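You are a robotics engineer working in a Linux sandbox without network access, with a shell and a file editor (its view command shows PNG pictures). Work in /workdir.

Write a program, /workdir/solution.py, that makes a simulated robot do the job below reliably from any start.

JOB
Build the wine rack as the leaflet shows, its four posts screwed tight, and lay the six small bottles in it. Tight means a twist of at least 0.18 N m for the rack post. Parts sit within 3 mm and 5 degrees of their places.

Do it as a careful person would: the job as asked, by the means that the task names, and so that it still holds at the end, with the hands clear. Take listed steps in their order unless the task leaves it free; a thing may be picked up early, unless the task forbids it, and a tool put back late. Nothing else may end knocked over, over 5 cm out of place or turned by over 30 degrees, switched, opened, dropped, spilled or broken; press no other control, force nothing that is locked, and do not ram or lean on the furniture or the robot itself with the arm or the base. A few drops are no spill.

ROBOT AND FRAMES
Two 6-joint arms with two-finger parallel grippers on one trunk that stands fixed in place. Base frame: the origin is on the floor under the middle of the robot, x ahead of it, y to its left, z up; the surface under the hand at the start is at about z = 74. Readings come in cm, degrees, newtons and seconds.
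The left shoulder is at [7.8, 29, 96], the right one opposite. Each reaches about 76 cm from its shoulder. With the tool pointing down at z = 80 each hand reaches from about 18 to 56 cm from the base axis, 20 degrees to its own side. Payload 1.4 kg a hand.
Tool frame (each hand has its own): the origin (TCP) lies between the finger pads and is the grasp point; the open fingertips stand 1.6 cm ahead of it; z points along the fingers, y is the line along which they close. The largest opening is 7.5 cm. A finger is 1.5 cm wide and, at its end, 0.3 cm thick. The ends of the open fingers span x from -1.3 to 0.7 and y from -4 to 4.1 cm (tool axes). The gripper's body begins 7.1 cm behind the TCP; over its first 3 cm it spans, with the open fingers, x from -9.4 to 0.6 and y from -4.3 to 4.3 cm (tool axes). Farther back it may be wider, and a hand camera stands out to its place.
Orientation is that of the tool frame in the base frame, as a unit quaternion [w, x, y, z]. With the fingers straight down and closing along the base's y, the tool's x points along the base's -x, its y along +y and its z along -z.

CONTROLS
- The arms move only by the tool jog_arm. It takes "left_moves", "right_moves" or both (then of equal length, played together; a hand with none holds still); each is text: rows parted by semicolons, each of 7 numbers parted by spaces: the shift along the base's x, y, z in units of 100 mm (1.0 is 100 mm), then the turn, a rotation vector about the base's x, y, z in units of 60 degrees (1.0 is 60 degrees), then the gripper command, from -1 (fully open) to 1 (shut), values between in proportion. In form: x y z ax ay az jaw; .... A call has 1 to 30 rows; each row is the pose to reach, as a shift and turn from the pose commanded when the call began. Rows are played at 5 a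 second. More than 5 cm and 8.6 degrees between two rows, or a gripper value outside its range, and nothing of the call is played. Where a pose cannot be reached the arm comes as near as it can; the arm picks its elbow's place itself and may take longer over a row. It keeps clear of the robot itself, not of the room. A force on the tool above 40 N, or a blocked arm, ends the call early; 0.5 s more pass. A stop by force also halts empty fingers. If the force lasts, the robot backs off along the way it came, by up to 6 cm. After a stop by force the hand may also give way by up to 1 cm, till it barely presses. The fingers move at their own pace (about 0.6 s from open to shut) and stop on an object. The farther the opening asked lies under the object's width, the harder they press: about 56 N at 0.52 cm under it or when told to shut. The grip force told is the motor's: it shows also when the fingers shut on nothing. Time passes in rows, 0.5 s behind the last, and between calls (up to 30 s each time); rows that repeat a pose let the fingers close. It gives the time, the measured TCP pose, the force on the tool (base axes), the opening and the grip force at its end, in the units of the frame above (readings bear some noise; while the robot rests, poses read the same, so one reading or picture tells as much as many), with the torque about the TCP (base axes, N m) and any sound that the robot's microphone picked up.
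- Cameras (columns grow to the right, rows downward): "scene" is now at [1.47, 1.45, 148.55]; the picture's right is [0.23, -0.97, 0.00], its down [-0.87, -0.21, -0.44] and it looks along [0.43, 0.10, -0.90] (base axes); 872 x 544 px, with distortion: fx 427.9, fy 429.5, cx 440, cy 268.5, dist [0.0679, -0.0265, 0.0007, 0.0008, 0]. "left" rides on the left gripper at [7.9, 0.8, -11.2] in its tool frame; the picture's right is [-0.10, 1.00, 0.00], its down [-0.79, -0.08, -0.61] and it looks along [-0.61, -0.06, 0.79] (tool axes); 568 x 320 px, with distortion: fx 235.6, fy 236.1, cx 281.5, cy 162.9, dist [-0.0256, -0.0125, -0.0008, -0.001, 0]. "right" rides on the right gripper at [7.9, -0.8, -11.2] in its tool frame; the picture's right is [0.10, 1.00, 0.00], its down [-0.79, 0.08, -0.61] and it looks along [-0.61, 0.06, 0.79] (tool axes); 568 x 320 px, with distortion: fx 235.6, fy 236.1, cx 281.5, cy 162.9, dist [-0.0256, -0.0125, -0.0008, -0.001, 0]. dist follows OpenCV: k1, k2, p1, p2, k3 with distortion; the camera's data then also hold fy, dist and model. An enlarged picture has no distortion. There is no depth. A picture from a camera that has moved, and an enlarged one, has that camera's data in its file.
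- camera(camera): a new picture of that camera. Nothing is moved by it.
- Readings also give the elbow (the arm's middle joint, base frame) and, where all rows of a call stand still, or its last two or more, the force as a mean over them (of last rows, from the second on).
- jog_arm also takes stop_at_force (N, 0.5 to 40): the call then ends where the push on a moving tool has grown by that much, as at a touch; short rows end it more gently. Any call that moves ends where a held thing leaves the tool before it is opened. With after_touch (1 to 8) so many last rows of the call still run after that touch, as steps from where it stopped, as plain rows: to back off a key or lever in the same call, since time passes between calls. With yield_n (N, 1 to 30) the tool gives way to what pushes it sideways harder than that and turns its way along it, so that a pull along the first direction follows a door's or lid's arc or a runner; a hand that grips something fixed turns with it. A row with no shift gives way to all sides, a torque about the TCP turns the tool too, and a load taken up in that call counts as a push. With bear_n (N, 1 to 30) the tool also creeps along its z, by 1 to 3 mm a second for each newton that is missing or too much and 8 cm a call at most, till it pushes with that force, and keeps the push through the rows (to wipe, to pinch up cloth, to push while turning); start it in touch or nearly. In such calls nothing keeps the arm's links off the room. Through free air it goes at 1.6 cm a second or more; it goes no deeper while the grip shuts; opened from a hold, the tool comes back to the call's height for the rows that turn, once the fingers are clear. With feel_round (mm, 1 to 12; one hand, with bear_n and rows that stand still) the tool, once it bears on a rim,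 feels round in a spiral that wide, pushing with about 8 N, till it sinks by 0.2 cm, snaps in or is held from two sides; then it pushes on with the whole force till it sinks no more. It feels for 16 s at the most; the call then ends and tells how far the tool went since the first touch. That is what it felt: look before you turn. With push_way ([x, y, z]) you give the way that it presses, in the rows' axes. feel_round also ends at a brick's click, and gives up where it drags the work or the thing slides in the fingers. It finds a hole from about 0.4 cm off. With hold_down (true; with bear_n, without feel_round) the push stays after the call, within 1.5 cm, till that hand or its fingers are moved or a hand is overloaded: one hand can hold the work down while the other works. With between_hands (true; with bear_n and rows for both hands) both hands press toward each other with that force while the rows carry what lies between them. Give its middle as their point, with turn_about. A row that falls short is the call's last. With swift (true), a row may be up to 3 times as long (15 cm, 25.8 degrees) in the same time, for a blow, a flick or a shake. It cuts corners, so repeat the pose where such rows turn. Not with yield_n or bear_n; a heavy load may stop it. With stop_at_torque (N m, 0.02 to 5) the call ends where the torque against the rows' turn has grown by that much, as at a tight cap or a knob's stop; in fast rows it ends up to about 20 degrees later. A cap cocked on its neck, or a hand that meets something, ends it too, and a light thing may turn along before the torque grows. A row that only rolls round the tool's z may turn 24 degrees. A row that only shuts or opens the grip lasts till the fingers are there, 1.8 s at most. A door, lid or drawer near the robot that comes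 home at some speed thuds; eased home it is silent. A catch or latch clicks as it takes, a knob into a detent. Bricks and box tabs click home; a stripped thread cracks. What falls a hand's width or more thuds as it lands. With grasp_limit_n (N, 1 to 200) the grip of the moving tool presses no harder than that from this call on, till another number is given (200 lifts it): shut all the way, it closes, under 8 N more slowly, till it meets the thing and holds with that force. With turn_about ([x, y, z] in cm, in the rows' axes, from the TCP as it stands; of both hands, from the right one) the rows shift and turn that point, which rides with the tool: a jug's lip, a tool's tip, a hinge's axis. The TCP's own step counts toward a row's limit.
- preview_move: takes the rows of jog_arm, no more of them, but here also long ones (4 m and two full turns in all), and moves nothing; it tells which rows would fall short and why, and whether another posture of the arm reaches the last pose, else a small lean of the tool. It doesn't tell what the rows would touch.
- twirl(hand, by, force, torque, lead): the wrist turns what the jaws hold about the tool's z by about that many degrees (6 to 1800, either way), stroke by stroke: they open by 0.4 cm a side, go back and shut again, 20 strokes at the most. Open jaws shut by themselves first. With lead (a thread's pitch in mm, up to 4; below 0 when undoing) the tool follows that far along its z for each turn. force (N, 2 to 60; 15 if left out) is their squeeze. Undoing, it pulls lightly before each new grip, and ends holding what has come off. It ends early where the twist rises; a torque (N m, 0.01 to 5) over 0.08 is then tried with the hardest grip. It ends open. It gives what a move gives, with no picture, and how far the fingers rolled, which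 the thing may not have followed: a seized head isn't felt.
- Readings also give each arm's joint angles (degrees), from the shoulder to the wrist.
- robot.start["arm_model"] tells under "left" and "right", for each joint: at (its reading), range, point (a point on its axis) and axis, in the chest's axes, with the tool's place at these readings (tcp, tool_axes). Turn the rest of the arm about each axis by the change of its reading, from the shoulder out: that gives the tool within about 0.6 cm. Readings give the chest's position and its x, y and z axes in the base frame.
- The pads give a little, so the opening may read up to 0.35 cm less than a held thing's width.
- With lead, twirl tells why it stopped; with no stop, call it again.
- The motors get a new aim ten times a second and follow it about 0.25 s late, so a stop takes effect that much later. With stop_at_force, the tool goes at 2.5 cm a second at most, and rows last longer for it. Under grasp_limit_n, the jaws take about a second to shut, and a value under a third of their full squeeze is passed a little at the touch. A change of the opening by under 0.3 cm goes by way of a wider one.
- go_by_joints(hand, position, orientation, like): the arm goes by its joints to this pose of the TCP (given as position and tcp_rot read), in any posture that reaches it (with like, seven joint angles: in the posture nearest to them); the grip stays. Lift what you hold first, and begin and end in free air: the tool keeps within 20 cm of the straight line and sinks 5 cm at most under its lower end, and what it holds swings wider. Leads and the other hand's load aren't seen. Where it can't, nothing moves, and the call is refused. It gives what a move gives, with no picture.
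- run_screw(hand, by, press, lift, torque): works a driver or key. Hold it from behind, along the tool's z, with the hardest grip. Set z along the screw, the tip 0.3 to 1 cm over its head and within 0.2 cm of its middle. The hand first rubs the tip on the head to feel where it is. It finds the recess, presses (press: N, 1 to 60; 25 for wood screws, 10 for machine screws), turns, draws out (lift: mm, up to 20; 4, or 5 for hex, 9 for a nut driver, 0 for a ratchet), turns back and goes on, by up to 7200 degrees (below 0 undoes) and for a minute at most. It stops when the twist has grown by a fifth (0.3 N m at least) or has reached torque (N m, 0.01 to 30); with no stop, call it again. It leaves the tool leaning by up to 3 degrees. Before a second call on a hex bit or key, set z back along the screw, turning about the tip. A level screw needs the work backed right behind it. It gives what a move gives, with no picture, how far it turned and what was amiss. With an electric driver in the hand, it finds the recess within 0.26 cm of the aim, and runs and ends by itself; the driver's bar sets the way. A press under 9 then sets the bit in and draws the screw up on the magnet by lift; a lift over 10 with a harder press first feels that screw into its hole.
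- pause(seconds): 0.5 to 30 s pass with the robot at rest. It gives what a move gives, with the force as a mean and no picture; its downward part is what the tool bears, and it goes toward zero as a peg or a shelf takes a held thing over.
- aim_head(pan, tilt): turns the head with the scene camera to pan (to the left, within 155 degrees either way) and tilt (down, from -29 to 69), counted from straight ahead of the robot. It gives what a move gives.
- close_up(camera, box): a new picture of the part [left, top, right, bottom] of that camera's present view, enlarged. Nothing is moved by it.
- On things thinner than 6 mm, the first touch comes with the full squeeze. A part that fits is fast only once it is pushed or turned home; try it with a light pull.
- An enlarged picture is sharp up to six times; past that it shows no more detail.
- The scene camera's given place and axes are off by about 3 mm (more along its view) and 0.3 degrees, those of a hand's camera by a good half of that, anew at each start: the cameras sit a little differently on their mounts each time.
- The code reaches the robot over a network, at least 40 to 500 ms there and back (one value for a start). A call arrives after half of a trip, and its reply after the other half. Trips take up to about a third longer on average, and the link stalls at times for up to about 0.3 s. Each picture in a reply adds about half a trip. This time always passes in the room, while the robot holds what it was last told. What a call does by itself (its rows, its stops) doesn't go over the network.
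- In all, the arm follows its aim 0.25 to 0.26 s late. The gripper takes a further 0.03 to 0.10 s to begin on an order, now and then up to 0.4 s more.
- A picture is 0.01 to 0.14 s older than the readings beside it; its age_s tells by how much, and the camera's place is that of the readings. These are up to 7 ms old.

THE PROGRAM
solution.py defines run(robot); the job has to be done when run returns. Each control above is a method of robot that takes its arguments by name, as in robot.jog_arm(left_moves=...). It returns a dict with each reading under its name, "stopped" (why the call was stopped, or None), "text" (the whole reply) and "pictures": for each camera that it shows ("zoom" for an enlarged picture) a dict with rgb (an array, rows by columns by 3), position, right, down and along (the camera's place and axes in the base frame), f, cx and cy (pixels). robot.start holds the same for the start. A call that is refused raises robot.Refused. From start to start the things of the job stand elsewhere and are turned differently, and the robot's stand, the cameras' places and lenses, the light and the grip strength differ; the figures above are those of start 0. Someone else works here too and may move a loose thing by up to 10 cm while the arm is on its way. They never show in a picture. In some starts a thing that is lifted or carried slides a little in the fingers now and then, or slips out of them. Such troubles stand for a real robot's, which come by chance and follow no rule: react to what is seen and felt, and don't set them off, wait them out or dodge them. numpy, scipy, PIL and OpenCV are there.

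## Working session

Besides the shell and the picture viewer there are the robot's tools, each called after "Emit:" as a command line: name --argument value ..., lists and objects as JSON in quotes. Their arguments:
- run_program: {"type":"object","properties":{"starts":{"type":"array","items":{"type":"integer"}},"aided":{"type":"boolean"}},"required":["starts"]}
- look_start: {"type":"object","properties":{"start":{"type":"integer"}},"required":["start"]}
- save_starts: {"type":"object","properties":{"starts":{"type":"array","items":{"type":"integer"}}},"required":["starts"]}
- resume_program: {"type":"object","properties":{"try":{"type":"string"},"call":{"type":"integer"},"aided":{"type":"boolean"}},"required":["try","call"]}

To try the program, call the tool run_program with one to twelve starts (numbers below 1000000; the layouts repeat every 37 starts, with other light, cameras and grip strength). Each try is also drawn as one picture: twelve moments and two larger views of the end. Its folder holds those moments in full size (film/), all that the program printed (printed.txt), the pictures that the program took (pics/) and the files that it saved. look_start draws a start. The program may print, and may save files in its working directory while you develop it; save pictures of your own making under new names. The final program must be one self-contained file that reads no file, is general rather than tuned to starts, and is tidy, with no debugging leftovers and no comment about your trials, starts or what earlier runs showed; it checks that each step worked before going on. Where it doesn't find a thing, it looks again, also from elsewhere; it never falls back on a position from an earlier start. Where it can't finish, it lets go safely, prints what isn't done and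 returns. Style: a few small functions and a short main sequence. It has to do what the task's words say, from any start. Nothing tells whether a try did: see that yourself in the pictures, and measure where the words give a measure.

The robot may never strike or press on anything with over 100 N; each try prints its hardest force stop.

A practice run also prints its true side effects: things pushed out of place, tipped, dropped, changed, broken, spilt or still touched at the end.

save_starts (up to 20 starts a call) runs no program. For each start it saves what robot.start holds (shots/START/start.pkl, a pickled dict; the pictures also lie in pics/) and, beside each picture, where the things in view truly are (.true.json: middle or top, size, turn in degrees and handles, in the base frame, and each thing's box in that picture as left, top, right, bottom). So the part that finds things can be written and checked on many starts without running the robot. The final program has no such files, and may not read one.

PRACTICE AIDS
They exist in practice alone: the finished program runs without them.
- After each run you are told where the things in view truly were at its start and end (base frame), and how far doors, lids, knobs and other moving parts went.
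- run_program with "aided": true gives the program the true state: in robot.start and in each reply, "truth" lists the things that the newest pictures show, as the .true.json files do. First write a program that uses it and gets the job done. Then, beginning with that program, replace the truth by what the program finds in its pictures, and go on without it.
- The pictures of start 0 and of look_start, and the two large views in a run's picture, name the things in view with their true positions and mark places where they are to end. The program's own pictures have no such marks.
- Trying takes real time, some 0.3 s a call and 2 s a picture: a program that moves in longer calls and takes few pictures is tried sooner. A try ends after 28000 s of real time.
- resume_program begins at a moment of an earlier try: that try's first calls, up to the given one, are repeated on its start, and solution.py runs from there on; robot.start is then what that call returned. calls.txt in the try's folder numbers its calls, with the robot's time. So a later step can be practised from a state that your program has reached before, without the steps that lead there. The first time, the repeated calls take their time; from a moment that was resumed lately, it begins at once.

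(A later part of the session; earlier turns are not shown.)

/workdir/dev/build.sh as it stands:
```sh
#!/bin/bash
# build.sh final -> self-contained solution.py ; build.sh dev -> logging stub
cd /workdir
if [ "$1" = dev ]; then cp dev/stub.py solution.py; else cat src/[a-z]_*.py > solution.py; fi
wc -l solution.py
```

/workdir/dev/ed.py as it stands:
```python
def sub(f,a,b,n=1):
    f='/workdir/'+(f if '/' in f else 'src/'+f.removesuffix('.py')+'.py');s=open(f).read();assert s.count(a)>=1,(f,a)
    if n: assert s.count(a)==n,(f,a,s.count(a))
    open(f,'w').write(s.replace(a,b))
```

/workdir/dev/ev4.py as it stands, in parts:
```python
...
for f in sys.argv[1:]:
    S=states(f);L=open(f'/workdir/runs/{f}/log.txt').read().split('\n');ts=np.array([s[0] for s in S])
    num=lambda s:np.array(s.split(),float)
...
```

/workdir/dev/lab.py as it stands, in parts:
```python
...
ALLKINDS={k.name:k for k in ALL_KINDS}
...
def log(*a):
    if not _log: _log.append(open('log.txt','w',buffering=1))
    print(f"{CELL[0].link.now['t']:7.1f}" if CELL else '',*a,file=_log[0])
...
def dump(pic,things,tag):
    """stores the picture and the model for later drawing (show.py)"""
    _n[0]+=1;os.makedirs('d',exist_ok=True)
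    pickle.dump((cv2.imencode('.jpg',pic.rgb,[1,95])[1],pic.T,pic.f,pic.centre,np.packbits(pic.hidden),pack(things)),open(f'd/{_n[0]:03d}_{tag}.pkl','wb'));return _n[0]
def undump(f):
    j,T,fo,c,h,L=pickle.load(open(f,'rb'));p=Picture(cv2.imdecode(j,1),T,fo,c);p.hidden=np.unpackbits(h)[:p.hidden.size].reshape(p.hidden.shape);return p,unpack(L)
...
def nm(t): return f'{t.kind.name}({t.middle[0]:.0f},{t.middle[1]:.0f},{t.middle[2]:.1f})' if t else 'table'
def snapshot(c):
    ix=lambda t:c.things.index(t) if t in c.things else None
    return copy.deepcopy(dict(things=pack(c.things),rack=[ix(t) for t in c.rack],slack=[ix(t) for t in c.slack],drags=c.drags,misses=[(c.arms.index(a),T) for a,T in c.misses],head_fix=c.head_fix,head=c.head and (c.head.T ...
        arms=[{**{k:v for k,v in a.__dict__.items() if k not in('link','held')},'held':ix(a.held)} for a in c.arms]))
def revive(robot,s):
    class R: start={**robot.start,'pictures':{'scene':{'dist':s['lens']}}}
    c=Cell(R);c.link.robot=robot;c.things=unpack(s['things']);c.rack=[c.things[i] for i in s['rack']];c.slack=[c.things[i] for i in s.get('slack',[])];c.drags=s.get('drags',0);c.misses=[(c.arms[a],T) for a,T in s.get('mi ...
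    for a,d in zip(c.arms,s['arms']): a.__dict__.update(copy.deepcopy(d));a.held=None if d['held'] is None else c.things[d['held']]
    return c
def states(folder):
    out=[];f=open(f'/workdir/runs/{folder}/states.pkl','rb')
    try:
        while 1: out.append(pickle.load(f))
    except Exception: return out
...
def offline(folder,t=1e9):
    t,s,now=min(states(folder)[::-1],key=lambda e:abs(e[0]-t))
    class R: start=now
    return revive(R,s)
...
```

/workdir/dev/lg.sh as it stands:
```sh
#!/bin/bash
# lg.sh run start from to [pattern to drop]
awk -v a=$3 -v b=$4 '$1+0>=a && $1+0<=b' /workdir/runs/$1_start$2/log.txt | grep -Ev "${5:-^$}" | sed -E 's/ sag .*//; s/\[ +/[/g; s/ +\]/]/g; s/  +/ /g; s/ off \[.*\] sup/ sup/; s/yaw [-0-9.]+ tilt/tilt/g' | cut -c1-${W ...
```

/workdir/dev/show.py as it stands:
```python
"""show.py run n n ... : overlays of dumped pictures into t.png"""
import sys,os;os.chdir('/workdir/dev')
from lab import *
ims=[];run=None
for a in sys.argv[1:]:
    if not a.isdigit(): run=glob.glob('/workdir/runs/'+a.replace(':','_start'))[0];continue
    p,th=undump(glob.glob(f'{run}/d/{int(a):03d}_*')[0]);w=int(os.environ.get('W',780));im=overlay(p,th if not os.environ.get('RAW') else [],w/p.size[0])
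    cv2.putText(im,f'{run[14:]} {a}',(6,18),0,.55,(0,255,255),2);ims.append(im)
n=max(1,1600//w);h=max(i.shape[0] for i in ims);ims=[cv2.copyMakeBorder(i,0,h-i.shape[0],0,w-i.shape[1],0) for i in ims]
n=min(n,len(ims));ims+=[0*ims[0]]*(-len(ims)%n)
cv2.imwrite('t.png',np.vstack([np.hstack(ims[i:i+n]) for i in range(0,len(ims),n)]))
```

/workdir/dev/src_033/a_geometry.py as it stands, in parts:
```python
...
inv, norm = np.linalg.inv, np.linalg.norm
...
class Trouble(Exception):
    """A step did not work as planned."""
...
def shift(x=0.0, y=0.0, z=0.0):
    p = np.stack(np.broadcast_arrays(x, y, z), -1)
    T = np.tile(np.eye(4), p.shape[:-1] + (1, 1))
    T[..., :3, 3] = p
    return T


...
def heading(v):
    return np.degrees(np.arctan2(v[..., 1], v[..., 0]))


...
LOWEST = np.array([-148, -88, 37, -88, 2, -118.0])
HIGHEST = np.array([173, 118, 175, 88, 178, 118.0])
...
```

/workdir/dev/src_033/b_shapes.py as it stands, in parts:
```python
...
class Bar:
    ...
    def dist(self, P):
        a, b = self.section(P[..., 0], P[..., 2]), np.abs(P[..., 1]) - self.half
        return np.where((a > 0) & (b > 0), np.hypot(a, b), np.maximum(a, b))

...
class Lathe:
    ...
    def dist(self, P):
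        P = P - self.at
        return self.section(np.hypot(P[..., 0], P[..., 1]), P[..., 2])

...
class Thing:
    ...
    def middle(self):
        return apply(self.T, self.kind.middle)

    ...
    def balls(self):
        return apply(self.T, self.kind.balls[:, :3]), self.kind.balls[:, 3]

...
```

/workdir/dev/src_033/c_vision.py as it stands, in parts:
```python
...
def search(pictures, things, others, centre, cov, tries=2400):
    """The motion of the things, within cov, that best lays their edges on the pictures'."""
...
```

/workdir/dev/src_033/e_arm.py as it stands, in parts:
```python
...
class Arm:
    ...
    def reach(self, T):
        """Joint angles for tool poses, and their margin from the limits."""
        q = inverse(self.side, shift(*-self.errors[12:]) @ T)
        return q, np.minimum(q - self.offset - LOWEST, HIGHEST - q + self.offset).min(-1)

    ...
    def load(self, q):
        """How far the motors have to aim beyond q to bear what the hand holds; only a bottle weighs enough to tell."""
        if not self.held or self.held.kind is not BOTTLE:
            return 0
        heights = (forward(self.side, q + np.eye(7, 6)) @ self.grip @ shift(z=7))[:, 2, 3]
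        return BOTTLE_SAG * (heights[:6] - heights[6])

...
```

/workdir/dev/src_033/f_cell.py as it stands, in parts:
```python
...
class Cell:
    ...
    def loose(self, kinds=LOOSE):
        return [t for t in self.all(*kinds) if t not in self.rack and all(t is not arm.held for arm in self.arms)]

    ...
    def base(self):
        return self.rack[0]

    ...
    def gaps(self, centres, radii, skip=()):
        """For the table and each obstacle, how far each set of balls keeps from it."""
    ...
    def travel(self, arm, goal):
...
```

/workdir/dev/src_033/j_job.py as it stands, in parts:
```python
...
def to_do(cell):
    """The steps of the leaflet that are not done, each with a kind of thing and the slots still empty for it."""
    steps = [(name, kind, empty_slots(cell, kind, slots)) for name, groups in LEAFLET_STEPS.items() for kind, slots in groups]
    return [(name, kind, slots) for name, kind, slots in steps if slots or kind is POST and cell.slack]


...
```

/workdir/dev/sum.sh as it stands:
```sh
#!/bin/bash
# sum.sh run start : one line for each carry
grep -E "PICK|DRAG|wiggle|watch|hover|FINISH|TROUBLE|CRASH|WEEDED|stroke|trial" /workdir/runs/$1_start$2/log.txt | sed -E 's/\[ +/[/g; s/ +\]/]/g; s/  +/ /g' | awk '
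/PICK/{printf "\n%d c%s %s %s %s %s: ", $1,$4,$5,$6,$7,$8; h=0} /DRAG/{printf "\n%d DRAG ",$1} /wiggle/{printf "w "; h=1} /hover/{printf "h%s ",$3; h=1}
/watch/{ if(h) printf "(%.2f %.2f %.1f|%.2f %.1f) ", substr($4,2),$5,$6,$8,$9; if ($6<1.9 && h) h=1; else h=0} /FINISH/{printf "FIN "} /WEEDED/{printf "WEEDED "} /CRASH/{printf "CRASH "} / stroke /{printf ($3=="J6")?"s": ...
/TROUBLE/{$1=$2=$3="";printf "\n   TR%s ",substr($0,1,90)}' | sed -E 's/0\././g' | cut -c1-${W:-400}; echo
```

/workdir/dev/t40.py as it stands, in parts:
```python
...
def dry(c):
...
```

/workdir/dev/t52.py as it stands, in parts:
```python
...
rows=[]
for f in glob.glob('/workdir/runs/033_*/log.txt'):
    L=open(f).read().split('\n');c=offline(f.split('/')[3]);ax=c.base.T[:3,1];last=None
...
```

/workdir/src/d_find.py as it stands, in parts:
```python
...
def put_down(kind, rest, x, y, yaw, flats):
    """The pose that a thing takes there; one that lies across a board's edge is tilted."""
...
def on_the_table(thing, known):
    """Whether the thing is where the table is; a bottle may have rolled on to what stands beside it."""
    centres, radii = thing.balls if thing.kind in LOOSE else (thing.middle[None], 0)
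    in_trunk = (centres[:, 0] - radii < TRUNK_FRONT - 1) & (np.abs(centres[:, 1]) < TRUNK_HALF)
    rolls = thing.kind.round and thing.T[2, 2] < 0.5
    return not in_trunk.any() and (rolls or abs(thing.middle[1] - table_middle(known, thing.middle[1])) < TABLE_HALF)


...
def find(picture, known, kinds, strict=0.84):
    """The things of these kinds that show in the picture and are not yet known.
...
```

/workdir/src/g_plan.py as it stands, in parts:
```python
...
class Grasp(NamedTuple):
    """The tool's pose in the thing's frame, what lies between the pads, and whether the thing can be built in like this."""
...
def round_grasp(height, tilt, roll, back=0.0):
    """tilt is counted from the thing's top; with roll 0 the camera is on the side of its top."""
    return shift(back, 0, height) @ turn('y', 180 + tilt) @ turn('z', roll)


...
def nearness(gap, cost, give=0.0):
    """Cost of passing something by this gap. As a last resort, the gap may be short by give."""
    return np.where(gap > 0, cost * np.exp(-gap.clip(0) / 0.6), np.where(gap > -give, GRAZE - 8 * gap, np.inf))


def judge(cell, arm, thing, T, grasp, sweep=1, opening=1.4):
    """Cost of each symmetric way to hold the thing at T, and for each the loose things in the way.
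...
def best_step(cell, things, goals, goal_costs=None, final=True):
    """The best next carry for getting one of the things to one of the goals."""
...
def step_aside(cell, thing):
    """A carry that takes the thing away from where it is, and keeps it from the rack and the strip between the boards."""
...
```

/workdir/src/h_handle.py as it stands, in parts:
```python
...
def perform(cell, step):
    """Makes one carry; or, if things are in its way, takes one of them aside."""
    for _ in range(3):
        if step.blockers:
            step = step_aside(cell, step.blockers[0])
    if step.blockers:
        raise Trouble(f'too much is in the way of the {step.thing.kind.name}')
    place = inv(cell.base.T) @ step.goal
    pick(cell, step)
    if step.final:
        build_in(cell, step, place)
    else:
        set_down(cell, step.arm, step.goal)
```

```bash
cd /workdir/dev; cat > t53.py <<'EOF'
"""planner holes: a post or bottle toppled or moved to a random place"""
from lab import *
import lab;lab.log=lambda *a:0
rng=np.random.default_rng(int(sys.argv[1]));runs=[f.split('/')[3] for f in glob.glob('/workdir/runs/033_*/log.txt')+glob.glob('/workdir/runs/029_*/log.txt')+glob.glob('/workdir/runs/027_*/log.txt')]
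cache={};t0=time.time();n=bad=0
while time.time()-t0<float(sys.argv[2]):
    f=runs[rng.integers(len(runs))]
    if f not in cache:
        L=open(f'/workdir/runs/{f}/log.txt').read().split('\n');S=states(f)
        cache[f]=[min(S,key=lambda e:abs(e[0]-float(l.split()[0]))) for l in L if ' PICK ' in l and 'FINAL' in l]
    if not cache[f]: continue
    t,s,now=cache[f][rng.integers(len(cache[f]))]
    class R: start=now
    c=revive(R,s);c.misses=[];c.slack=[]
    if not to_do(c): continue
    _,kind,slots=to_do(c)[0]
    if not c.loose([kind]): continue
    th=c.loose([kind])[0];others=[t for t in c.things if t is not th];old=th.middle
    for _ in range(200):
        d=rng.normal(size=2);d*=rng.uniform(0,11)/norm(d)
        th.T=put_down(kind,kind.rests[int(kind.round and rng.uniform()<.75)],*(old[:2]+d),rng.uniform(0,360),c.all(BOARD))
        ce,r=th.balls
        if on_the_table(th,others) and ce[:,0].min()>18 and min((t.dist(ce)-r).min() for t in others+c.fixed if t.kind is not BOARD)>0: break
    else: continue
    n+=1;out=[];desc=f'{f} t={t:.0f} {nm(th)} dir {heading(th.T[:3,2 if kind.round else 0]):.0f}'
    try:
        for k in range(8):
            s=best_step(c,[th],c.base.T@np.array(slots));tag=''
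            while s.blockers and len(tag)<3: s=step_aside(c,s.blockers[0]);tag+='!'
            if s.blockers: raise Trouble('too much')
            out.append(f'{tag}{s.cost:.0f}');s.thing.T=s.goal
            if s.final: break
        else: raise Trouble('endless')
    except Trouble as e: bad+=1;print(desc,out,e,flush=True);pickle.dump((f,t,snapshot(c),now),open(f'/tmp/hole_{sys.argv[1]}_{bad}.pkl','wb'))
print(n,bad)
EOF
(python t53.py 1 330 > o1.txt 2>&1 & python t53.py 2 330 > o2.txt 2>&1; wait); cat o1.txt o2.txt
```

```text
Traceback (most recent call last):
  File "/workdir/dev/t53.py", line 28, in <module>
    s=best_step(c,[th],c.base.T@np.array(slots));tag=''
                       ^^^^^^
  File "/workdir/src/f_cell.py", line 34, in base
    return self.rack[0]
           ~~~~~~~~~^^^
IndexError: list index out of range
027_start88 t=1348 bottle(33,-30,76.5) dir -11 [] no way to move a bottle
Traceback (most recent call last):
  File "/workdir/dev/t53.py", line 28, in <module>
    s=best_step(c,[th],c.base.T@np.array(slots));tag=''
                       ^^^^^^
  File "/workdir/src/f_cell.py", line 34, in base
    return self.rack[0]
           ~~~~~~~~~^^^
IndexError: list index out of range
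```

```bash
cd /workdir/dev; sed -i 's/min(S,key=lambda e:abs(e\[0\]-float/min(S[::-1],key=lambda e:abs(e[0]-float/; s/    if not to_do(c): continue/    if not c.rack or not to_do(c): continue/' t53.py; (python t53.py 1 300 > o1.txt 2>&1 & python t53.py 2 300 > o2.txt 2>&1; wait); cat o1.txt o2.txt
```

```text
033_start159 t=642 post(60,-19,75.3) dir 157 [] no way to move a post
029_start124 t=468 post(85,-31,75.3) dir 16 [] no way to move a post
027_start30 t=1839 cross tie(59,2,74.6) dir 176 [] no way to move a cross tie
209 3
027_start30 t=2010 bottle(67,-61,76.5) dir 133 [] no way to move a bottle
029_start111 t=1552 bottle(25,4,76.5) dir 126 [] no way to move a bottle
249 2
```

```bash
cd /workdir/dev; cat > t54.py <<'EOF'
"""dry runs of all layouts with noisy estimates"""
import sys;args=sys.argv[1:];sys.argv=sys.argv[:1]
from t40 import *
import lab;lab.log=lambda *a:0
rng=np.random.default_rng(int(args[0])+int(time.time()));best={}
for f in sorted(glob.glob('/workdir/runs/02[2-9]_*/log.txt')+glob.glob('/workdir/runs/033_*/log.txt')):
    if open(f).read().count(' PICK ')>3: f=f.split('/')[3];best[int(f.split('start')[1])%37]=f
if args[0]=='0': print('missing',set(range(37))-set(best))
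for k in sorted(best)[int(args[0])::2]:
    f=best[k];L=open(f'/workdir/runs/{f}/log.txt').read().split('\n')
    d=[i for i,l in enumerate(L) if ' DRAG ' in l];p=[l for l in L[d[-1] if d else 0:] if ' PICK ' in l]
    if not p: print(f,'none');continue
    c=offline(f,float(p[0].split()[0]))
    for t in c.loose()+c.all(BOARD,LEAFLET): t.T=shift(*rng.normal(size=2)*(.2 if t.kind in LOOSE else .45),rng.normal()*.08)@t.T
    for a in c.arms: a.errors[:6]+=rng.normal(size=6)*[.5,.5,.5,2,1.5,1.5]
    o=dry(c);print(f,k,len(c.rack),*[x for x in o if 'FAIL' in x or re.search(r':(\d\d|[89])\.',x)],o[-1],flush=True)
EOF
(python t54.py 0 > o1.txt 2>&1 & python t54.py 1 > o2.txt 2>&1; wait); cat o1.txt o2.txt | cut -c1-250
```

```text
missing {5, 6, 12, 28, 29}
033_start148 0 17 bottle(67,-42,76.5)R11:14.2>(37,-32,77.3) 10s
022_start39 2 17 bottle(61,-65,76.6)R10:13.2>(35,-42,77.3) 7s
022_start41 4 17 8s
033_start156 8 17 bottle(44,-60,76.5)R7:10.2>(32,-39,77.3) 14s
033_start158 10 17 post(40,-37,79.7)R1:8.2>(23,-2,79.0) 21s
029_start124 13 17 post(61,47,79.1)L5:9.1>(51,27,79.8) post(75,-32,79.0)R7:11.6>(27,4,79.0) 12s
033_start163 15 17 11s
033_start165 17 17 cross tie(37,31,75.2)L1:8.1 bottle(50,50,76.6)L7:10.4>(40,28,77.3) bottle(46,-64,76.5)R7:10.9>(36,-45,77.3) 13s
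027_start19 19 17 bottle(39,59,76.5)L7:9.3>(48,41,77.3) bottle(48,-55,76.5)R7:10.1>(39,-33,77.3) bottle(56,60,76.5)L9:12.2>(51,31,77.3) 14s
027_start21 21 17 bottle(56,-59,76.6)R9:11.7>(53,-29,77.3) 7s
027_start23 23 6 post(24,-53,75.3)R18:8.7>(22,-57,79.0) FAIL no way to move a post 19s
029_start136 25 17 post(41,53,76.0)L20:10.8>(44,59,79.8) bottle(70,-36,76.5)R11:14.5>(52,-27,77.3) 15s
027_start27 27 17 bottle(25,50,76.5)L5:8.0>(38,43,83.2) bottle(20,-66,76.4)R7:10.4>(47,-45,77.3) 9s
022_start68 31 17 bottle(42,-55,76.4)R7:9.8>(39,-35,77.3) 5s
029_start33 33 17 8s
027_start35 35 17 post(33,29,79.9)L0:9.2>(27,-11,79.0) bottle(64,-54,76.6)R11:15.9>(24,-19,76.5) 13s
033_start149 1 6 FAIL no post was found 3s
033_start151 3 17 bottle(28,-14,76.3)L17:13.0>(26,-19,76.5) bottle(66,-51,76.4)R11:12.7>(43,-40,77.3) bottle(26,-19,76.5)R10:12.7>(25,-42,77.3) 44s
025_start44 7 17 bottle(37,35,77.3)L7:10.2>(36,34,77.3) 18s
022_start46 9 17 bottle(28,60,76.4)L7:10.3>(51,39,77.3) 6s
033_start159 11 17 bottle(34,-54,76.6)R7:9.9>(41,-34,77.3) bottle(35,60,76.5)L7:10.0>(38,40,77.3) 11s
033_start162 14 17 post(34,18,76.2)L23:21.7>(24,-1,75.3) post(24,-1,75.3)R8:8.9>(49,-23,79.0) bottle(24,20,77.3)L6:10.7>(25,23,77.3) bottle(66,-52,76.5)R11:12.8>(43,-46,77.3) 35s
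029_start127 16 17 post(20,-46,79.0)R2:9.2>(26,-5,79.0) neck rail(19,6,75.8)L1:8.9 23s
033_start166 18 17 5s
027_start20 20 17 bottle(29,45,76.4)L5:11.5>(34,21,84.0) 11s
027_start22 22 17 4s
027_start24 24 17 bottle(71,-42,83.3)R5:8.4>(58,-45,84.0) 6s
033_start174 26 17 post(50,49,75.3)L17:19.7>(51,7,75.3) post(51,7,75.3)R8:8.6>(43,-44,79.8) post(59,-37,75.1)R17:18.9>(25,1,75.3) post(25,1,75.3)L8:8.4>(49,48,79.0) cross tie(51,-10,74.5)R11:8.6 bottle(37,-61,76.4)R7:10.6>(28,-39,77.3) 49s
027_start30 30 17 bottle(60,-57,83.2)R5:8.1>(54,-46,84.0) bottle(35,-64,76.4)R7:10.2>(43,-41,77.3) 27s
029_start32 32 17 14s
033_start71 34 17 post(57,45,79.9)L6:9.2>(49,35,79.8) post(67,-19,78.4)R23:19.0>(43,-28,76.1) 9s
029_start36 36 17 bottle(28,2,83.2)L15:10.7>(30,29,84.0) bottle(27,-16,83.2)L5:10.6>(58,-10,83.2) 31s
```

```bash
cd /workdir/dev; cat > t55.py <<'EOF'
import sys;args=sys.argv[1:];sys.argv=sys.argv[:1]
from t40 import *
import lab;lab.log=lambda *a:0
rng=np.random.default_rng(5);f=args[0]
L=open(f'/workdir/runs/{f}/log.txt').read().split('\n')
d=[i for i,l in enumerate(L) if ' DRAG ' in l];p=[l for l in L[d[-1] if d else 0:] if ' PICK ' in l]
for i in range(int(args[1])):
    c=offline(f,float(p[0].split()[0]))
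    for t in c.loose()+c.all(BOARD,LEAFLET): t.T=shift(*rng.normal(size=2)*(.2 if t.kind in LOOSE else .45),rng.normal()*.08)@t.T
    for a in c.arms: a.errors[:6]+=rng.normal(size=6)*[.5,.5,.5,2,1.5,1.5]
    o=dry(c);print(f,len(c.rack),*[x for x in o if 'FAIL' in x or re.search(r':(\d\d|[89])\.',x)],o[-1],flush=True)
    if 'FAIL' in o[-2]:
        print([nm(t) for t in c.loose()],nm(c.base),heading(c.base.T[:3,0]));pickle.dump((snapshot(c),c.link.now),open('/tmp/hole.pkl','wb'));break
EOF
python t55.py 027_start23 6 | cut -c1-400; W=150 ./sum.sh 027 23 | cut -c1-100 | head -30
```

```text
027_start23 17 post(24,-53,75.3)R11:9.0>(36,-46,79.8) post(18,39,79.7)L1:10.0>(24,40,79.8) bottle(38,-60,76.6)R7:10.2>(38,-41,77.3) bottle(20,-17,83.2)R15:10.0>(28,-27,84.0) 32s
027_start23 6 post(24,-53,75.2)R18:8.8>(25,-54,79.0) FAIL no way to move a post 11s
['bottle(29,-40,84.1)', 'bottle(43,41,84.1)', 'bottle(38,-60,76.4)', 'bottle(20,-17,83.2)', 'bottle(26,39,84.0)', 'bottle(33,47,83.2)', 'neck rail(35,-23,76.6)', 'bottle rail(35,24,76.2)', 'cross tie(40,-41,75.4)', 'cross tie(43,29,75.4)', 'post(18,39,79.9)'] base(36,-2,76.2) -95.26048155292779

68 DRAG 
99 DRAG 
99 c44 r bottle(35,-16,83.2) g2 cost: 
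140 DRAG 
183 DRAG 
   TR   101 the right arm was stopped: stopped in row 20 (right hand): the held thing left the  
237 DRAG 
288 c129 r bottle rail(35,-29,76.2) g0: h11 (.01 .08 2.1|-.03 2.2) w (.00 .09 1.3|-.01 .1) w (.01 .0
416 c240 l neck rail(35,18,76.7) g0: h7 (-.03 -.04 1.8|-.04 1.7) (.04 .01 -.2|-.12 .2) FIN 
473 c280 r post(49,-53,79.0) g0 cost: h15 (-.14 -.01 1.0|-.03 1.0) (-.12 -.08 2.9|-.05 2.9) h7 (.06 
660 c379 l post(26,8,79.0) g0 cost: h7 (-.21 .02 1.0|.10 1.0) (.02 -.05 3.4|-.11 3.3) h7 (.08 .00 .5
839 c473 r post(24,-53,75.3) g11 cost: 
890 c499 l post(37,9,8.7) g0 cost: h11 (.10 -.01 .4|.05 .4) sssssssSFIN 
1061 c583 l bottle(26,39,84.0) g2 cost: 
1105 c606 l post(18,39,79.8) g1 cost: 
1141 c628 r post(24,10,79.1) g0 cost: h15 (-.00 -.04 .3|-.08 .3) ssssssssssSFIN 
1368 c756 l bottle(34,47,83.2) g4 cost: h7 (.02 -.16 -.3|-.16 .1) (-.24 -.10 2.0|-.10 1.9) h11 (-.01
1442 c807 l bottle(43,41,84.0) g2 cost: h7 (.00 -.01 -.2|-.01 -.0) FIN 
1490 c840 l bottle(50,49,83.3) g4 cost: h11 (-.01 -.11 -.0|-.11 .0) FIN 
1545 c878 l bottle rail(35,24,76.2) g9: h15 (.14 .05 2.8|-.00 2.9) h11 (-.03 -.06 2.3|.01 2.2) FIN 
1616 c939 r neck rail(35,-24,76.7) g0: h7 (.15 -.07 2.5|.03 2.4) FIN 
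1677 c979 r cross tie(40,-41,75.4) g0: h7 (.03 -.04 .4|-.04 .5) FIN 
1721 c1013 l cross tie(43,29,75.4) g0: h7 (.00 -.08 .7|-.08 .7) (-.00 -.10 .0|-.10 -.1) FIN 
1777 c1053 r bottle(29,-40,84.1) g2 cost: h7 (.08 -.05 -.0|-.05 -.0) FIN 
1833 c1089 r bottle(20,-17,83.3) g15 cost: 
1873 c1114 r bottle(27,-28,84.2) g4 cost: h7 (-.08 .15 .0|.15 .1) (.34 -.15 1.9|-.15 1.9) h11 (-.11 
1933 c1162 r bottle(38,-60,76.5) g7 cost: 
1974 c1185 r bottle(36,-39,76.9) g4 cost: h7 (-.06 -.10 .1|-.10 .1) FIN 
```

```bash
cd /workdir/dev; cat > t56.py <<'EOF'
from lab import *
s,now=pickle.load(open(sys.argv[1],'rb'))[-2:]
class R: start=now
c=revive(R,s);kind=ALLKINDS[sys.argv[2]];p=min(c.loose([kind]),key=lambda t:norm(t.middle[:2]-[float(v) for v in sys.argv[3:5]]));print(nm(p),p.middle,p.T[:3,2])
for arm in c.arms:
    print(arm.name,arm.offset,arm.errors[12:])
    for i,g in enumerate(GRASPS[kind]):
        costs,bl=judge(c,arm,p,p.T,g)
        tools=p.T@kind.symmetries@g.G
        ways = np.stack([tools @ shift(z=-d) for d in np.linspace(0, APPROACH, 4)] + [shift(z=d) @ tools for d in (LIFT / 2, LIFT)], 1)
        q,m=arm.reach(ways);ce,r=arm.balls(q,g.width+1.4);gaps={t:x.min(1) for t,x in c.gaps(ce,r,[p]).items()}
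        k=np.argmax(np.minimum(m.min(1),2)+3*np.minimum(0,np.min([x for t,x in gaps.items() if t not in c.loose()],0)-.4))
        if m.min(1).max()>-8: print('  ',i,round(costs.min(),1),[nm(b) for b in bl[costs.argmin()]],'margin',m[k].round(0),'J',np.minimum(q[k]-arm.offset-LOWEST,HIGHEST-q[k]+arm.offset).min(0).argmin(),{nm(t):round(x[k],2) for t,x in gaps.items() if x[k]<1.})
EOF
python t56.py /tmp/hole.pkl post 18 39 | sed 's/np.float64//g' | cut -c1-220; grep -n "LOWEST\b.*=" ../src/a_geometry.py
```

```text
post(18,39,79.9) [17.85 38.58 79.85] [0. 0. 1.]
left [ 0.05  0.49 -0.6  -0.85  1.67 -1.68] [-0.67 -0.03 -0.13]
   0 inf [] margin [13. 16. 19. 22. 17. 21.] J 2 {'trunk(-4,0,71.2)': (-1.28), 'shoulder(6,30,93.0)': (-0.09), 'bottle(26,39,84.0)': (-0.98)}
   1 inf [] margin [23. 26. 29. 33. 26. 30.] J 2 {'trunk(-4,0,71.2)': (0.37), 'shoulder(6,30,93.0)': (0.64), 'bottle(26,39,84.0)': (-2.74)}
   2 inf [] margin [23. 26. 29. 33. 26. 30.] J 2 {'trunk(-4,0,71.2)': (0.37), 'shoulder(6,30,93.0)': (0.64), 'bottle(26,39,84.0)': (-2.74)}
   3 inf [] margin [32. 27. 21. 16. 27. 22.] J 3 {'trunk(-4,0,71.2)': (-0.16), 'bottle(43,41,84.1)': (-1.76), 'bottle(26,39,84.0)': (-4.04)}
   4 inf [] margin [13. 17. 11.  5. 17. 21.] J 5 {'trunk(-4,0,71.2)': (-2.21), 'shoulder(6,30,93.0)': (0.72), 'bottle(26,39,84.0)': (0.85)}
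   5 inf [] margin [20. 15. 10.  4. 16. 12.] J 3 {'trunk(-4,0,71.2)': (-0.34), 'bottle(43,41,84.1)': (-3.93), 'bottle(26,39,84.0)': (-3.78)}
   6 inf [] margin [ 6. 10.  3. -7.  9. 13.] J 5 {'trunk(-4,0,71.2)': (-3.93), 'shoulder(6,30,93.0)': (-1.51)}
   8 inf [] margin [20. 15. 10.  4. 16. 12.] J 3 {'trunk(-4,0,71.2)': (0.36), 'bottle(43,41,84.1)': (-4.16), 'bottle(26,39,84.0)': (-4.14)}
   9 inf [] margin [  6.  10.  -1. -10.   9.  13.] J 5 {'trunk(-4,0,71.2)': (-4.63), 'shoulder(6,30,93.0)': (-1.34)}
   10 inf [] margin [38. 35. 29. 23. 36. 33.] J 3 {'table': (-0.86), 'trunk(-4,0,71.2)': (-1.48), 'base(36,-2,76.2)': (0.93), 'board(36,29,74.4)': (-1.68), 'bottle rail(35,24,76.2)': (-1.94), 'post(31,12,82.2)': (-1.85)}
   12 inf [] margin [37. 32. 26. 21. 35. 32.] J 3 {'table': (-6.35), 'trunk(-4,0,71.2)': (-3.96), 'shoulder(6,30,93.0)': (0.37), 'board(36,29,74.4)': (-4.31), 'bottle rail(35,24,76.2)': (-2.26)}
right [ 0.48 -0.17  0.87  6.35 -0.59  1.09] [ 1.29 -0.5  -0.28]
   7 inf [] margin [ 6. 19. 28. 37.  5.  4.] J 2 {'trunk(-4,0,71.2)': (-1.94), 'neck(0,0,121.0)': (-1.34), 'bottle rail(35,24,76.2)': (-1.13)}
   11 inf [] margin [14. 25. 34. 42. 14. 14.] J 2 {'table': (0.13), 'trunk(-4,0,71.2)': (-1.88), 'neck(0,0,121.0)': (-1.14), 'board(36,29,74.4)': (-0.69), 'bottle rail(35,24,76.2)': (-2.22)}
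   13 inf [] margin [27. 37. 35. 31. 29. 30.] J 2 {'table': (-3.63), 'trunk(-4,0,71.2)': (-1.62), 'neck(0,0,121.0)': (-0.72), 'board(36,29,74.4)': (-2.37), 'bottle rail(35,24,76.2)': (-2.27)}
   15 inf [] margin [-1. 10.  9.  4.  6. 12.] J 2 {'table': (-9.11), 'trunk(-4,0,71.2)': (-2.0), 'neck(0,0,121.0)': (0.96), 'base(36,-2,76.2)': (-2.15), 'board(36,29,74.4)': (-1.88), 'neck rail(30,-1,77.4)': (-1.65), 'bo
   18 inf [] margin [14. 25. 34. 42. 14. 13.] J 2 {'trunk(-4,0,71.2)': (-1.73), 'neck(0,0,121.0)': (-1.1), 'board(36,29,74.4)': (0.81), 'bottle rail(35,24,76.2)': (-1.41)}
   19 inf [] margin [12. 22. 30. 37. 14. 15.] J 2 {'table': (-2.13), 'trunk(-4,0,71.2)': (-1.11), 'neck(0,0,121.0)': (0.53), 'board(36,29,74.4)': (-2.65), 'bottle(26,39,84.0)': (0.79), 'bottle rail(35,24,76.2)': (-2.3)}
   20 inf [] margin [17. 27. 36. 43. 17. 16.] J 2 {'table': (0.13), 'trunk(-4,0,71.2)': (-1.77), 'neck(0,0,121.0)': (-1.03), 'board(36,29,74.4)': (-0.69), 'bottle rail(35,24,76.2)': (-2.22)}
   21 inf [] margin [ 2. 12.  8.  3.  9. 14.] J 2 {'table': (-9.11), 'trunk(-4,0,71.2)': (-1.73), 'base(36,-2,76.2)': (-2.31), 'board(36,29,74.4)': (-1.88), 'neck rail(30,-1,77.4)': (-1.86), 'bottle rail(35,24,76.2)': (-
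   22 inf [] margin [13. 25. 34. 42. 14. 14.] J 2 {'table': (-1.87), 'trunk(-4,0,71.2)': (-2.06), 'neck(0,0,121.0)': (-1.17), 'board(36,29,74.4)': (-2.69), 'bottle rail(35,24,76.2)': (-2.14)}
   23 inf [] margin [13.  6.  1. -4. 13. 13.] J 3 {'table': (-11.11), 'trunk(-4,0,71.2)': (-3.71), 'neck(0,0,121.0)': (-0.45), 'board(36,29,74.4)': (-1.92), 'bottle rail(35,24,76.2)': (-2.54)}
   24 inf [] margin [14. 25. 33. 41. 13. 11.] J 2 {'trunk(-4,0,71.2)': (-0.71), 'neck(0,0,121.0)': (-1.02), 'bottle rail(35,24,76.2)': (0.7)}
   25 inf [] margin [14. 23. 31. 37. 15. 15.] J 2 {'table': (0.37), 'trunk(-4,0,71.2)': (-0.37), 'neck(0,0,121.0)': (0.53), 'board(36,29,74.4)': (-0.45), 'bottle rail(35,24,76.2)': (-1.52)}
   26 inf [] margin [10. 14.  9.  4. 14. 17.] J 3 {'table': (-5.11), 'trunk(-4,0,71.2)': (-0.35), 'neck(0,0,121.0)': (0.96), 'base(36,-2,76.2)': (0.49), 'board(36,29,74.4)': (-2.22), 'neck rail(30,-1,77.4)': (-1.01), 'bo
91:LOWEST = np.array([-148, -88, 37, -88, 2, -118.0])
```

```bash
cd /workdir/dev; cat > e8.py <<'EOF'
from ed import sub
sub('g_plan','''        elif other.kind is LEAFLET:
            costs += nearness(gap - 1.1, 2.5, 1.1)
        else:
            costs += nearness(gap - (0.1 if other in cell.rack else 0.4), 2.5)
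''','''        else:
            room = 1.1 if other.kind is LEAFLET else 0.1 if other in cell.rack else 0.4
            costs += nearness(gap - room, 2.5, room)
''')
sub('g_plan','''    + [Grasp(round_grasp(5.8, 63, 180), 2.5, 2)]
''','''    + [Grasp(round_grasp(5.8, 63, 180), 2.5, 2), Grasp(round_grasp(5.5, 20, 180, 0.5), 2.5, 2)]
''')
EOF
python e8.py; python t56.py /tmp/hole.pkl post 18 39 | sed 's/np.float64//g' | cut -c1-220 | grep -v " inf "; (python t55.py 027_start23 5 > o1.txt & python t55.py 033_start71 6 > o2.txt; wait); cat o1.txt o2.txt | cut -c1-300; W=200 ./lg.sh 033 149 0 100 "move|  track|resync| look " | cut -c1-330 | head -50
```

```text
post(18,39,79.9) [17.85 38.58 79.85] [0. 0. 1.]
left [ 0.05  0.49 -0.6  -0.85  1.67 -1.68] [-0.67 -0.03 -0.13]
   1 21.4 ['bottle(26,39,84.0)'] margin [23. 26. 29. 33. 26. 30.] J 2 {'trunk(-4,0,71.2)': (0.37), 'shoulder(6,30,93.0)': (0.64), 'bottle(26,39,84.0)': (-2.74)}
   2 21.4 ['bottle(26,39,84.0)'] margin [23. 26. 29. 33. 26. 30.] J 2 {'trunk(-4,0,71.2)': (0.37), 'shoulder(6,30,93.0)': (0.64), 'bottle(26,39,84.0)': (-2.74)}
   9 31.7 ['bottle(43,41,84.1)', 'bottle(26,39,84.0)'] margin [20. 15. 10.  4. 16. 12.] J 3 {'trunk(-4,0,71.2)': (0.36), 'bottle(43,41,84.1)': (-4.16), 'bottle(26,39,84.0)': (-4.14)}
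right [ 0.48 -0.17  0.87  6.35 -0.59  1.09] [ 1.29 -0.5  -0.28]
027_start23 17 post(24,-53,75.3)R12:9.0>(36,-46,79.8) post(18,39,79.7)L1:10.0>(24,40,79.8) bottle(38,-60,76.6)R7:10.2>(38,-41,77.3) bottle(20,-17,83.2)R15:10.0>(28,-27,84.0) 29s
027_start23 17 post(24,-53,75.2)R19:8.8>(25,-54,79.0) post(18,39,79.9)L1:17.0>(29,37,79.8) bottle(38,-60,76.4)R7:10.1>(35,-38,77.3) bottle(20,-17,83.2)R15:10.0>(30,-27,84.0) 28s
027_start23 17 post(24,-53,75.3)R12:11.0>(37,2,80.5) post(18,39,80.1)L1:28.0>(27,40,79.8) bottle(20,-17,83.4)R15:9.9>(27,-28,84.0) bottle(38,-60,76.7)R7:10.4>(39,-41,77.3) 32s
027_start23 17 post(24,-53,75.2)R12:9.6>(37,7,80.5) post(18,39,79.8)L2:17.4>(24,6,79.0) bottle(38,-60,76.5)R7:10.1>(34,-39,77.3) bottle(20,-17,83.3)R15:9.9>(29,-32,84.0) 37s
027_start23 17 post(24,-53,75.2)R12:9.7>(37,10,80.5) post(18,39,79.9)L1:10.8>(25,38,79.8) bottle(19,-17,83.2)R15:10.0>(28,-27,84.0) bottle(38,-60,76.5)R7:10.0>(38,-36,77.3) 36s
033_start71 17 post(57,45,79.8)L6:8.7>(50,35,79.8) post(67,-19,78.3)R24:22.7>(50,-30,76.1) 7s
033_start71 17 post(57,45,79.8)L6:8.2>(34,37,79.8) post(67,-19,78.5)R16:16.7>(51,-26,76.1) 5s
033_start71 17 post(67,-19,78.7)R24:19.9>(46,-37,76.1) 5s
033_start71 17 post(57,45,79.9)L6:8.5>(42,34,79.8) post(67,-19,78.5)R24:21.4>(52,-31,76.1) 7s
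033_start71 17 post(57,45,80.0)L6:8.0>(32,38,79.8) post(67,-19,78.5)R22:21.0>(57,-4,75.3) post(57,-4,75.3)L9:8.4>(50,-1,79.0) 9s
033_start71 17 post(57,45,79.9)L6:8.0>(35,37,79.8) post(67,-19,78.4)R16:17.1>(48,-29,76.1) 5s
 13.5 find 1 3.2s ['base(34,3,76.1) 0.53', 'leaflet(64,8,87.7) 1.00', 'board(35,-29,74.4) 1.00', 'board(36,36,74.4) 0.80', 'bottle(50,-35,84.0) 0.91', 'bottle(45,46,84.0) 0.88', 'bottle(64,-21,76.5) 0
 13.5 find 5 0.6 0.5s [] lacking ['post']
 27.4 find 7 0.6 0.3s ['post(75,-50,75.3) 0.61'] lacking []
 33.4 find 10 0.6 0.3s ['post(18,13,79.0) 0.96'] lacking []
 38.3 find 13 0.6 0.3s ['post(47,-25,76.1) 0.68'] lacking []
 57.6 find 16 0.6 0.6s [] lacking ['post']
 63.8 find 18 0.6 0.3s ['post(36,21,75.3) 0.51'] lacking []
 68.8 find 21 0.6 0.3s ['post(34,21,75.3) 0.69'] lacking []
 68.8 LOOKOUT left [9. -1. 105. 76. 89. 93.] [32. 21. 98.] 72.4 616.2 0.3s
 88.1 find 24 0.6 0.3s ['post(44,57,75.3) 0.68'] lacking []
 88.1 LOOKOUT right [3. 1. 103. 73. 103. -99.] [36. -36. 99.] 64.2 558.3 0.2s
```

```bash
cd /workdir/dev; grep -E " find |  track|ADDED" ../runs/033_start149/log.txt | awk '$1<900' | grep -E "post\(1[789]" -A1 | cut -c1-160 | head -30; W=520 python show.py 033:149 10 11 1
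```

```text
   33.4  find 10 0.6 0.3s ['post(18,13,79.0) 0.96'] lacking []
   33.4   track 11 post(18,13,79.0) 1 [0. 0. 0. 0. 0. 0.] 0.96 23
   38.3  find 13 0.6 0.3s ['post(47,-25,76.1) 0.68'] lacking []
--
  114.3  find 30 0.6 0.3s ['post(19,-53,75.3) 0.69'] lacking []
  114.3   track 31 post(19,-53,75.3) 1 [0. 0. 0. 0. 0. 0.] 0.09 54
  127.3  find 33 0.6 0.3s ['post(30,59,75.3) 0.67'] lacking []
--
  134.0  find 36 0.6 0.3s ['post(18,13,79.0) 0.91'] lacking []
  134.0   track 37 post(18,13,79.1) 1 [ 0.01  0.04  0.   -0.02 -0.06 -0.  ] 0.67 58
  154.8  find 39 0.6 0.6s [] lacking ['post']
--
  850.2  find 215 0.6 0.4s ['post(18,13,79.0) 0.88'] lacking []
  850.2   track 216 post(18,13,79.0) 1 [ 0.01  0.05 -0.02 -0.    0.01 -0.  ] 0.79 89
  850.2  ADDED ['post(18,13,79.0) true-model [ 0.29 -0.57 -0.03] yaw 10.0 tilt 0'] lacking []
  871.5   track 218 post(18,13,79.0) 1 [0. 0. 0. 0. 0. 0.] 0.95 22
  874.6   track 220 post(18,13,79.0) 1 [0. 0. 0. 0. 0. 0.] 0.00 0
  876.5   track 222 post(18,13,79.0) 1 [0. 0. 0. 0. 0. 0.] 0.00 0
  883.0   track 223 post(18,13,84.2) 1 [-0.22 -0.   -0.09 -0.63  0.85  0.08] 0.93 30
  886.1   track 225 post(29,26,84.8) 1 [ 0.11  0.07  0.08  0.61 -0.52  0.13] 0.96 55
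```

View /workdir/dev/t.png

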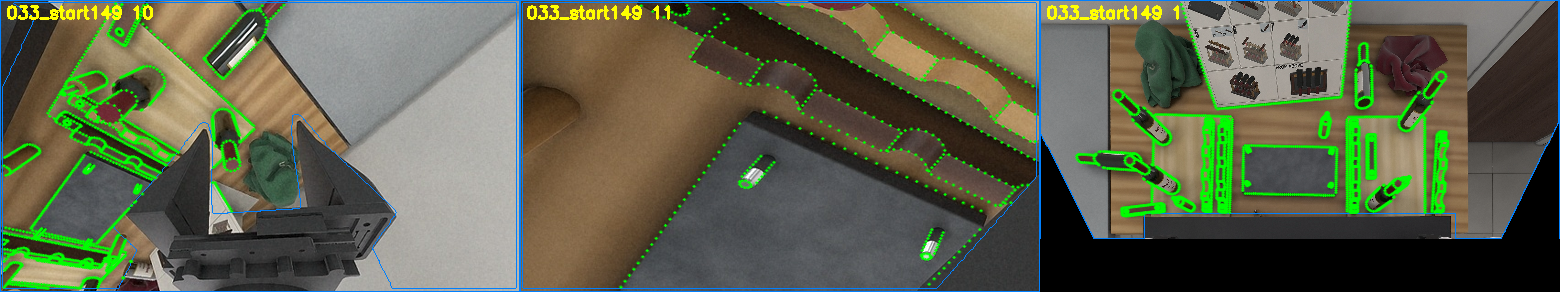

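```bash
cd /workdir/dev; cat > e9.py <<'EOF'
from ed import sub
sub('f_cell','''    cell.travel(arm, np.array(joints, float))
    picture, placed''','''    with contextlib.suppress(Trouble):
        cell.travel(arm, np.array(joints, float))
    picture, placed''')
EOF
python e9.py; python t50.py 2>&1 | tail -4; python - <<'EOF'
from lab import *
import lab;lab.log=lambda *a:0;lab.dump=lambda *a:0
for n in (688,715,735):
    view,known=undump(glob.glob(f'/workdir/runs/033_start159/d/{n}_find.pkl')[0]);print([nm(t) for t in find(view,known,[BOTTLE])])
for n in (710,771,779,726,723):
    view,known=undump(glob.glob(f'/workdir/runs/033_start159/d/{n}_find.pkl')[0]);print([nm(t) for t in find(view,known[:-1],[BOTTLE],.6)])
EOF
cd ..; rm -rf dev/src_034; cp -r src dev/src_034; dev/build.sh dev
```

```text
['post', 'bottle', 'bottle', 'bottle'] [np.float64(-0.0), np.float64(-0.0), np.float64(-0.0)] 3 2.962800392
029_start124 ['cross tie', 'bottle', 'bottle', 'bottle'] [np.float64(0.01), np.float64(-0.06), np.float64(0.04)]
[np.float64(-0.0), np.float64(-0.0), np.float64(0.0)] 3 2.832858847999999
['post', 'bottle', 'bottle', 'bottle'] [np.float64(-0.0), np.float64(-0.0), np.float64(-0.0)] 3 2.511247793000001
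['bottle(24,70,76.5)']
['bottle(24,70,76.5)']
['bottle(24,70,76.5)']
[]
[]
[]
[]
[]
7 solution.py
```

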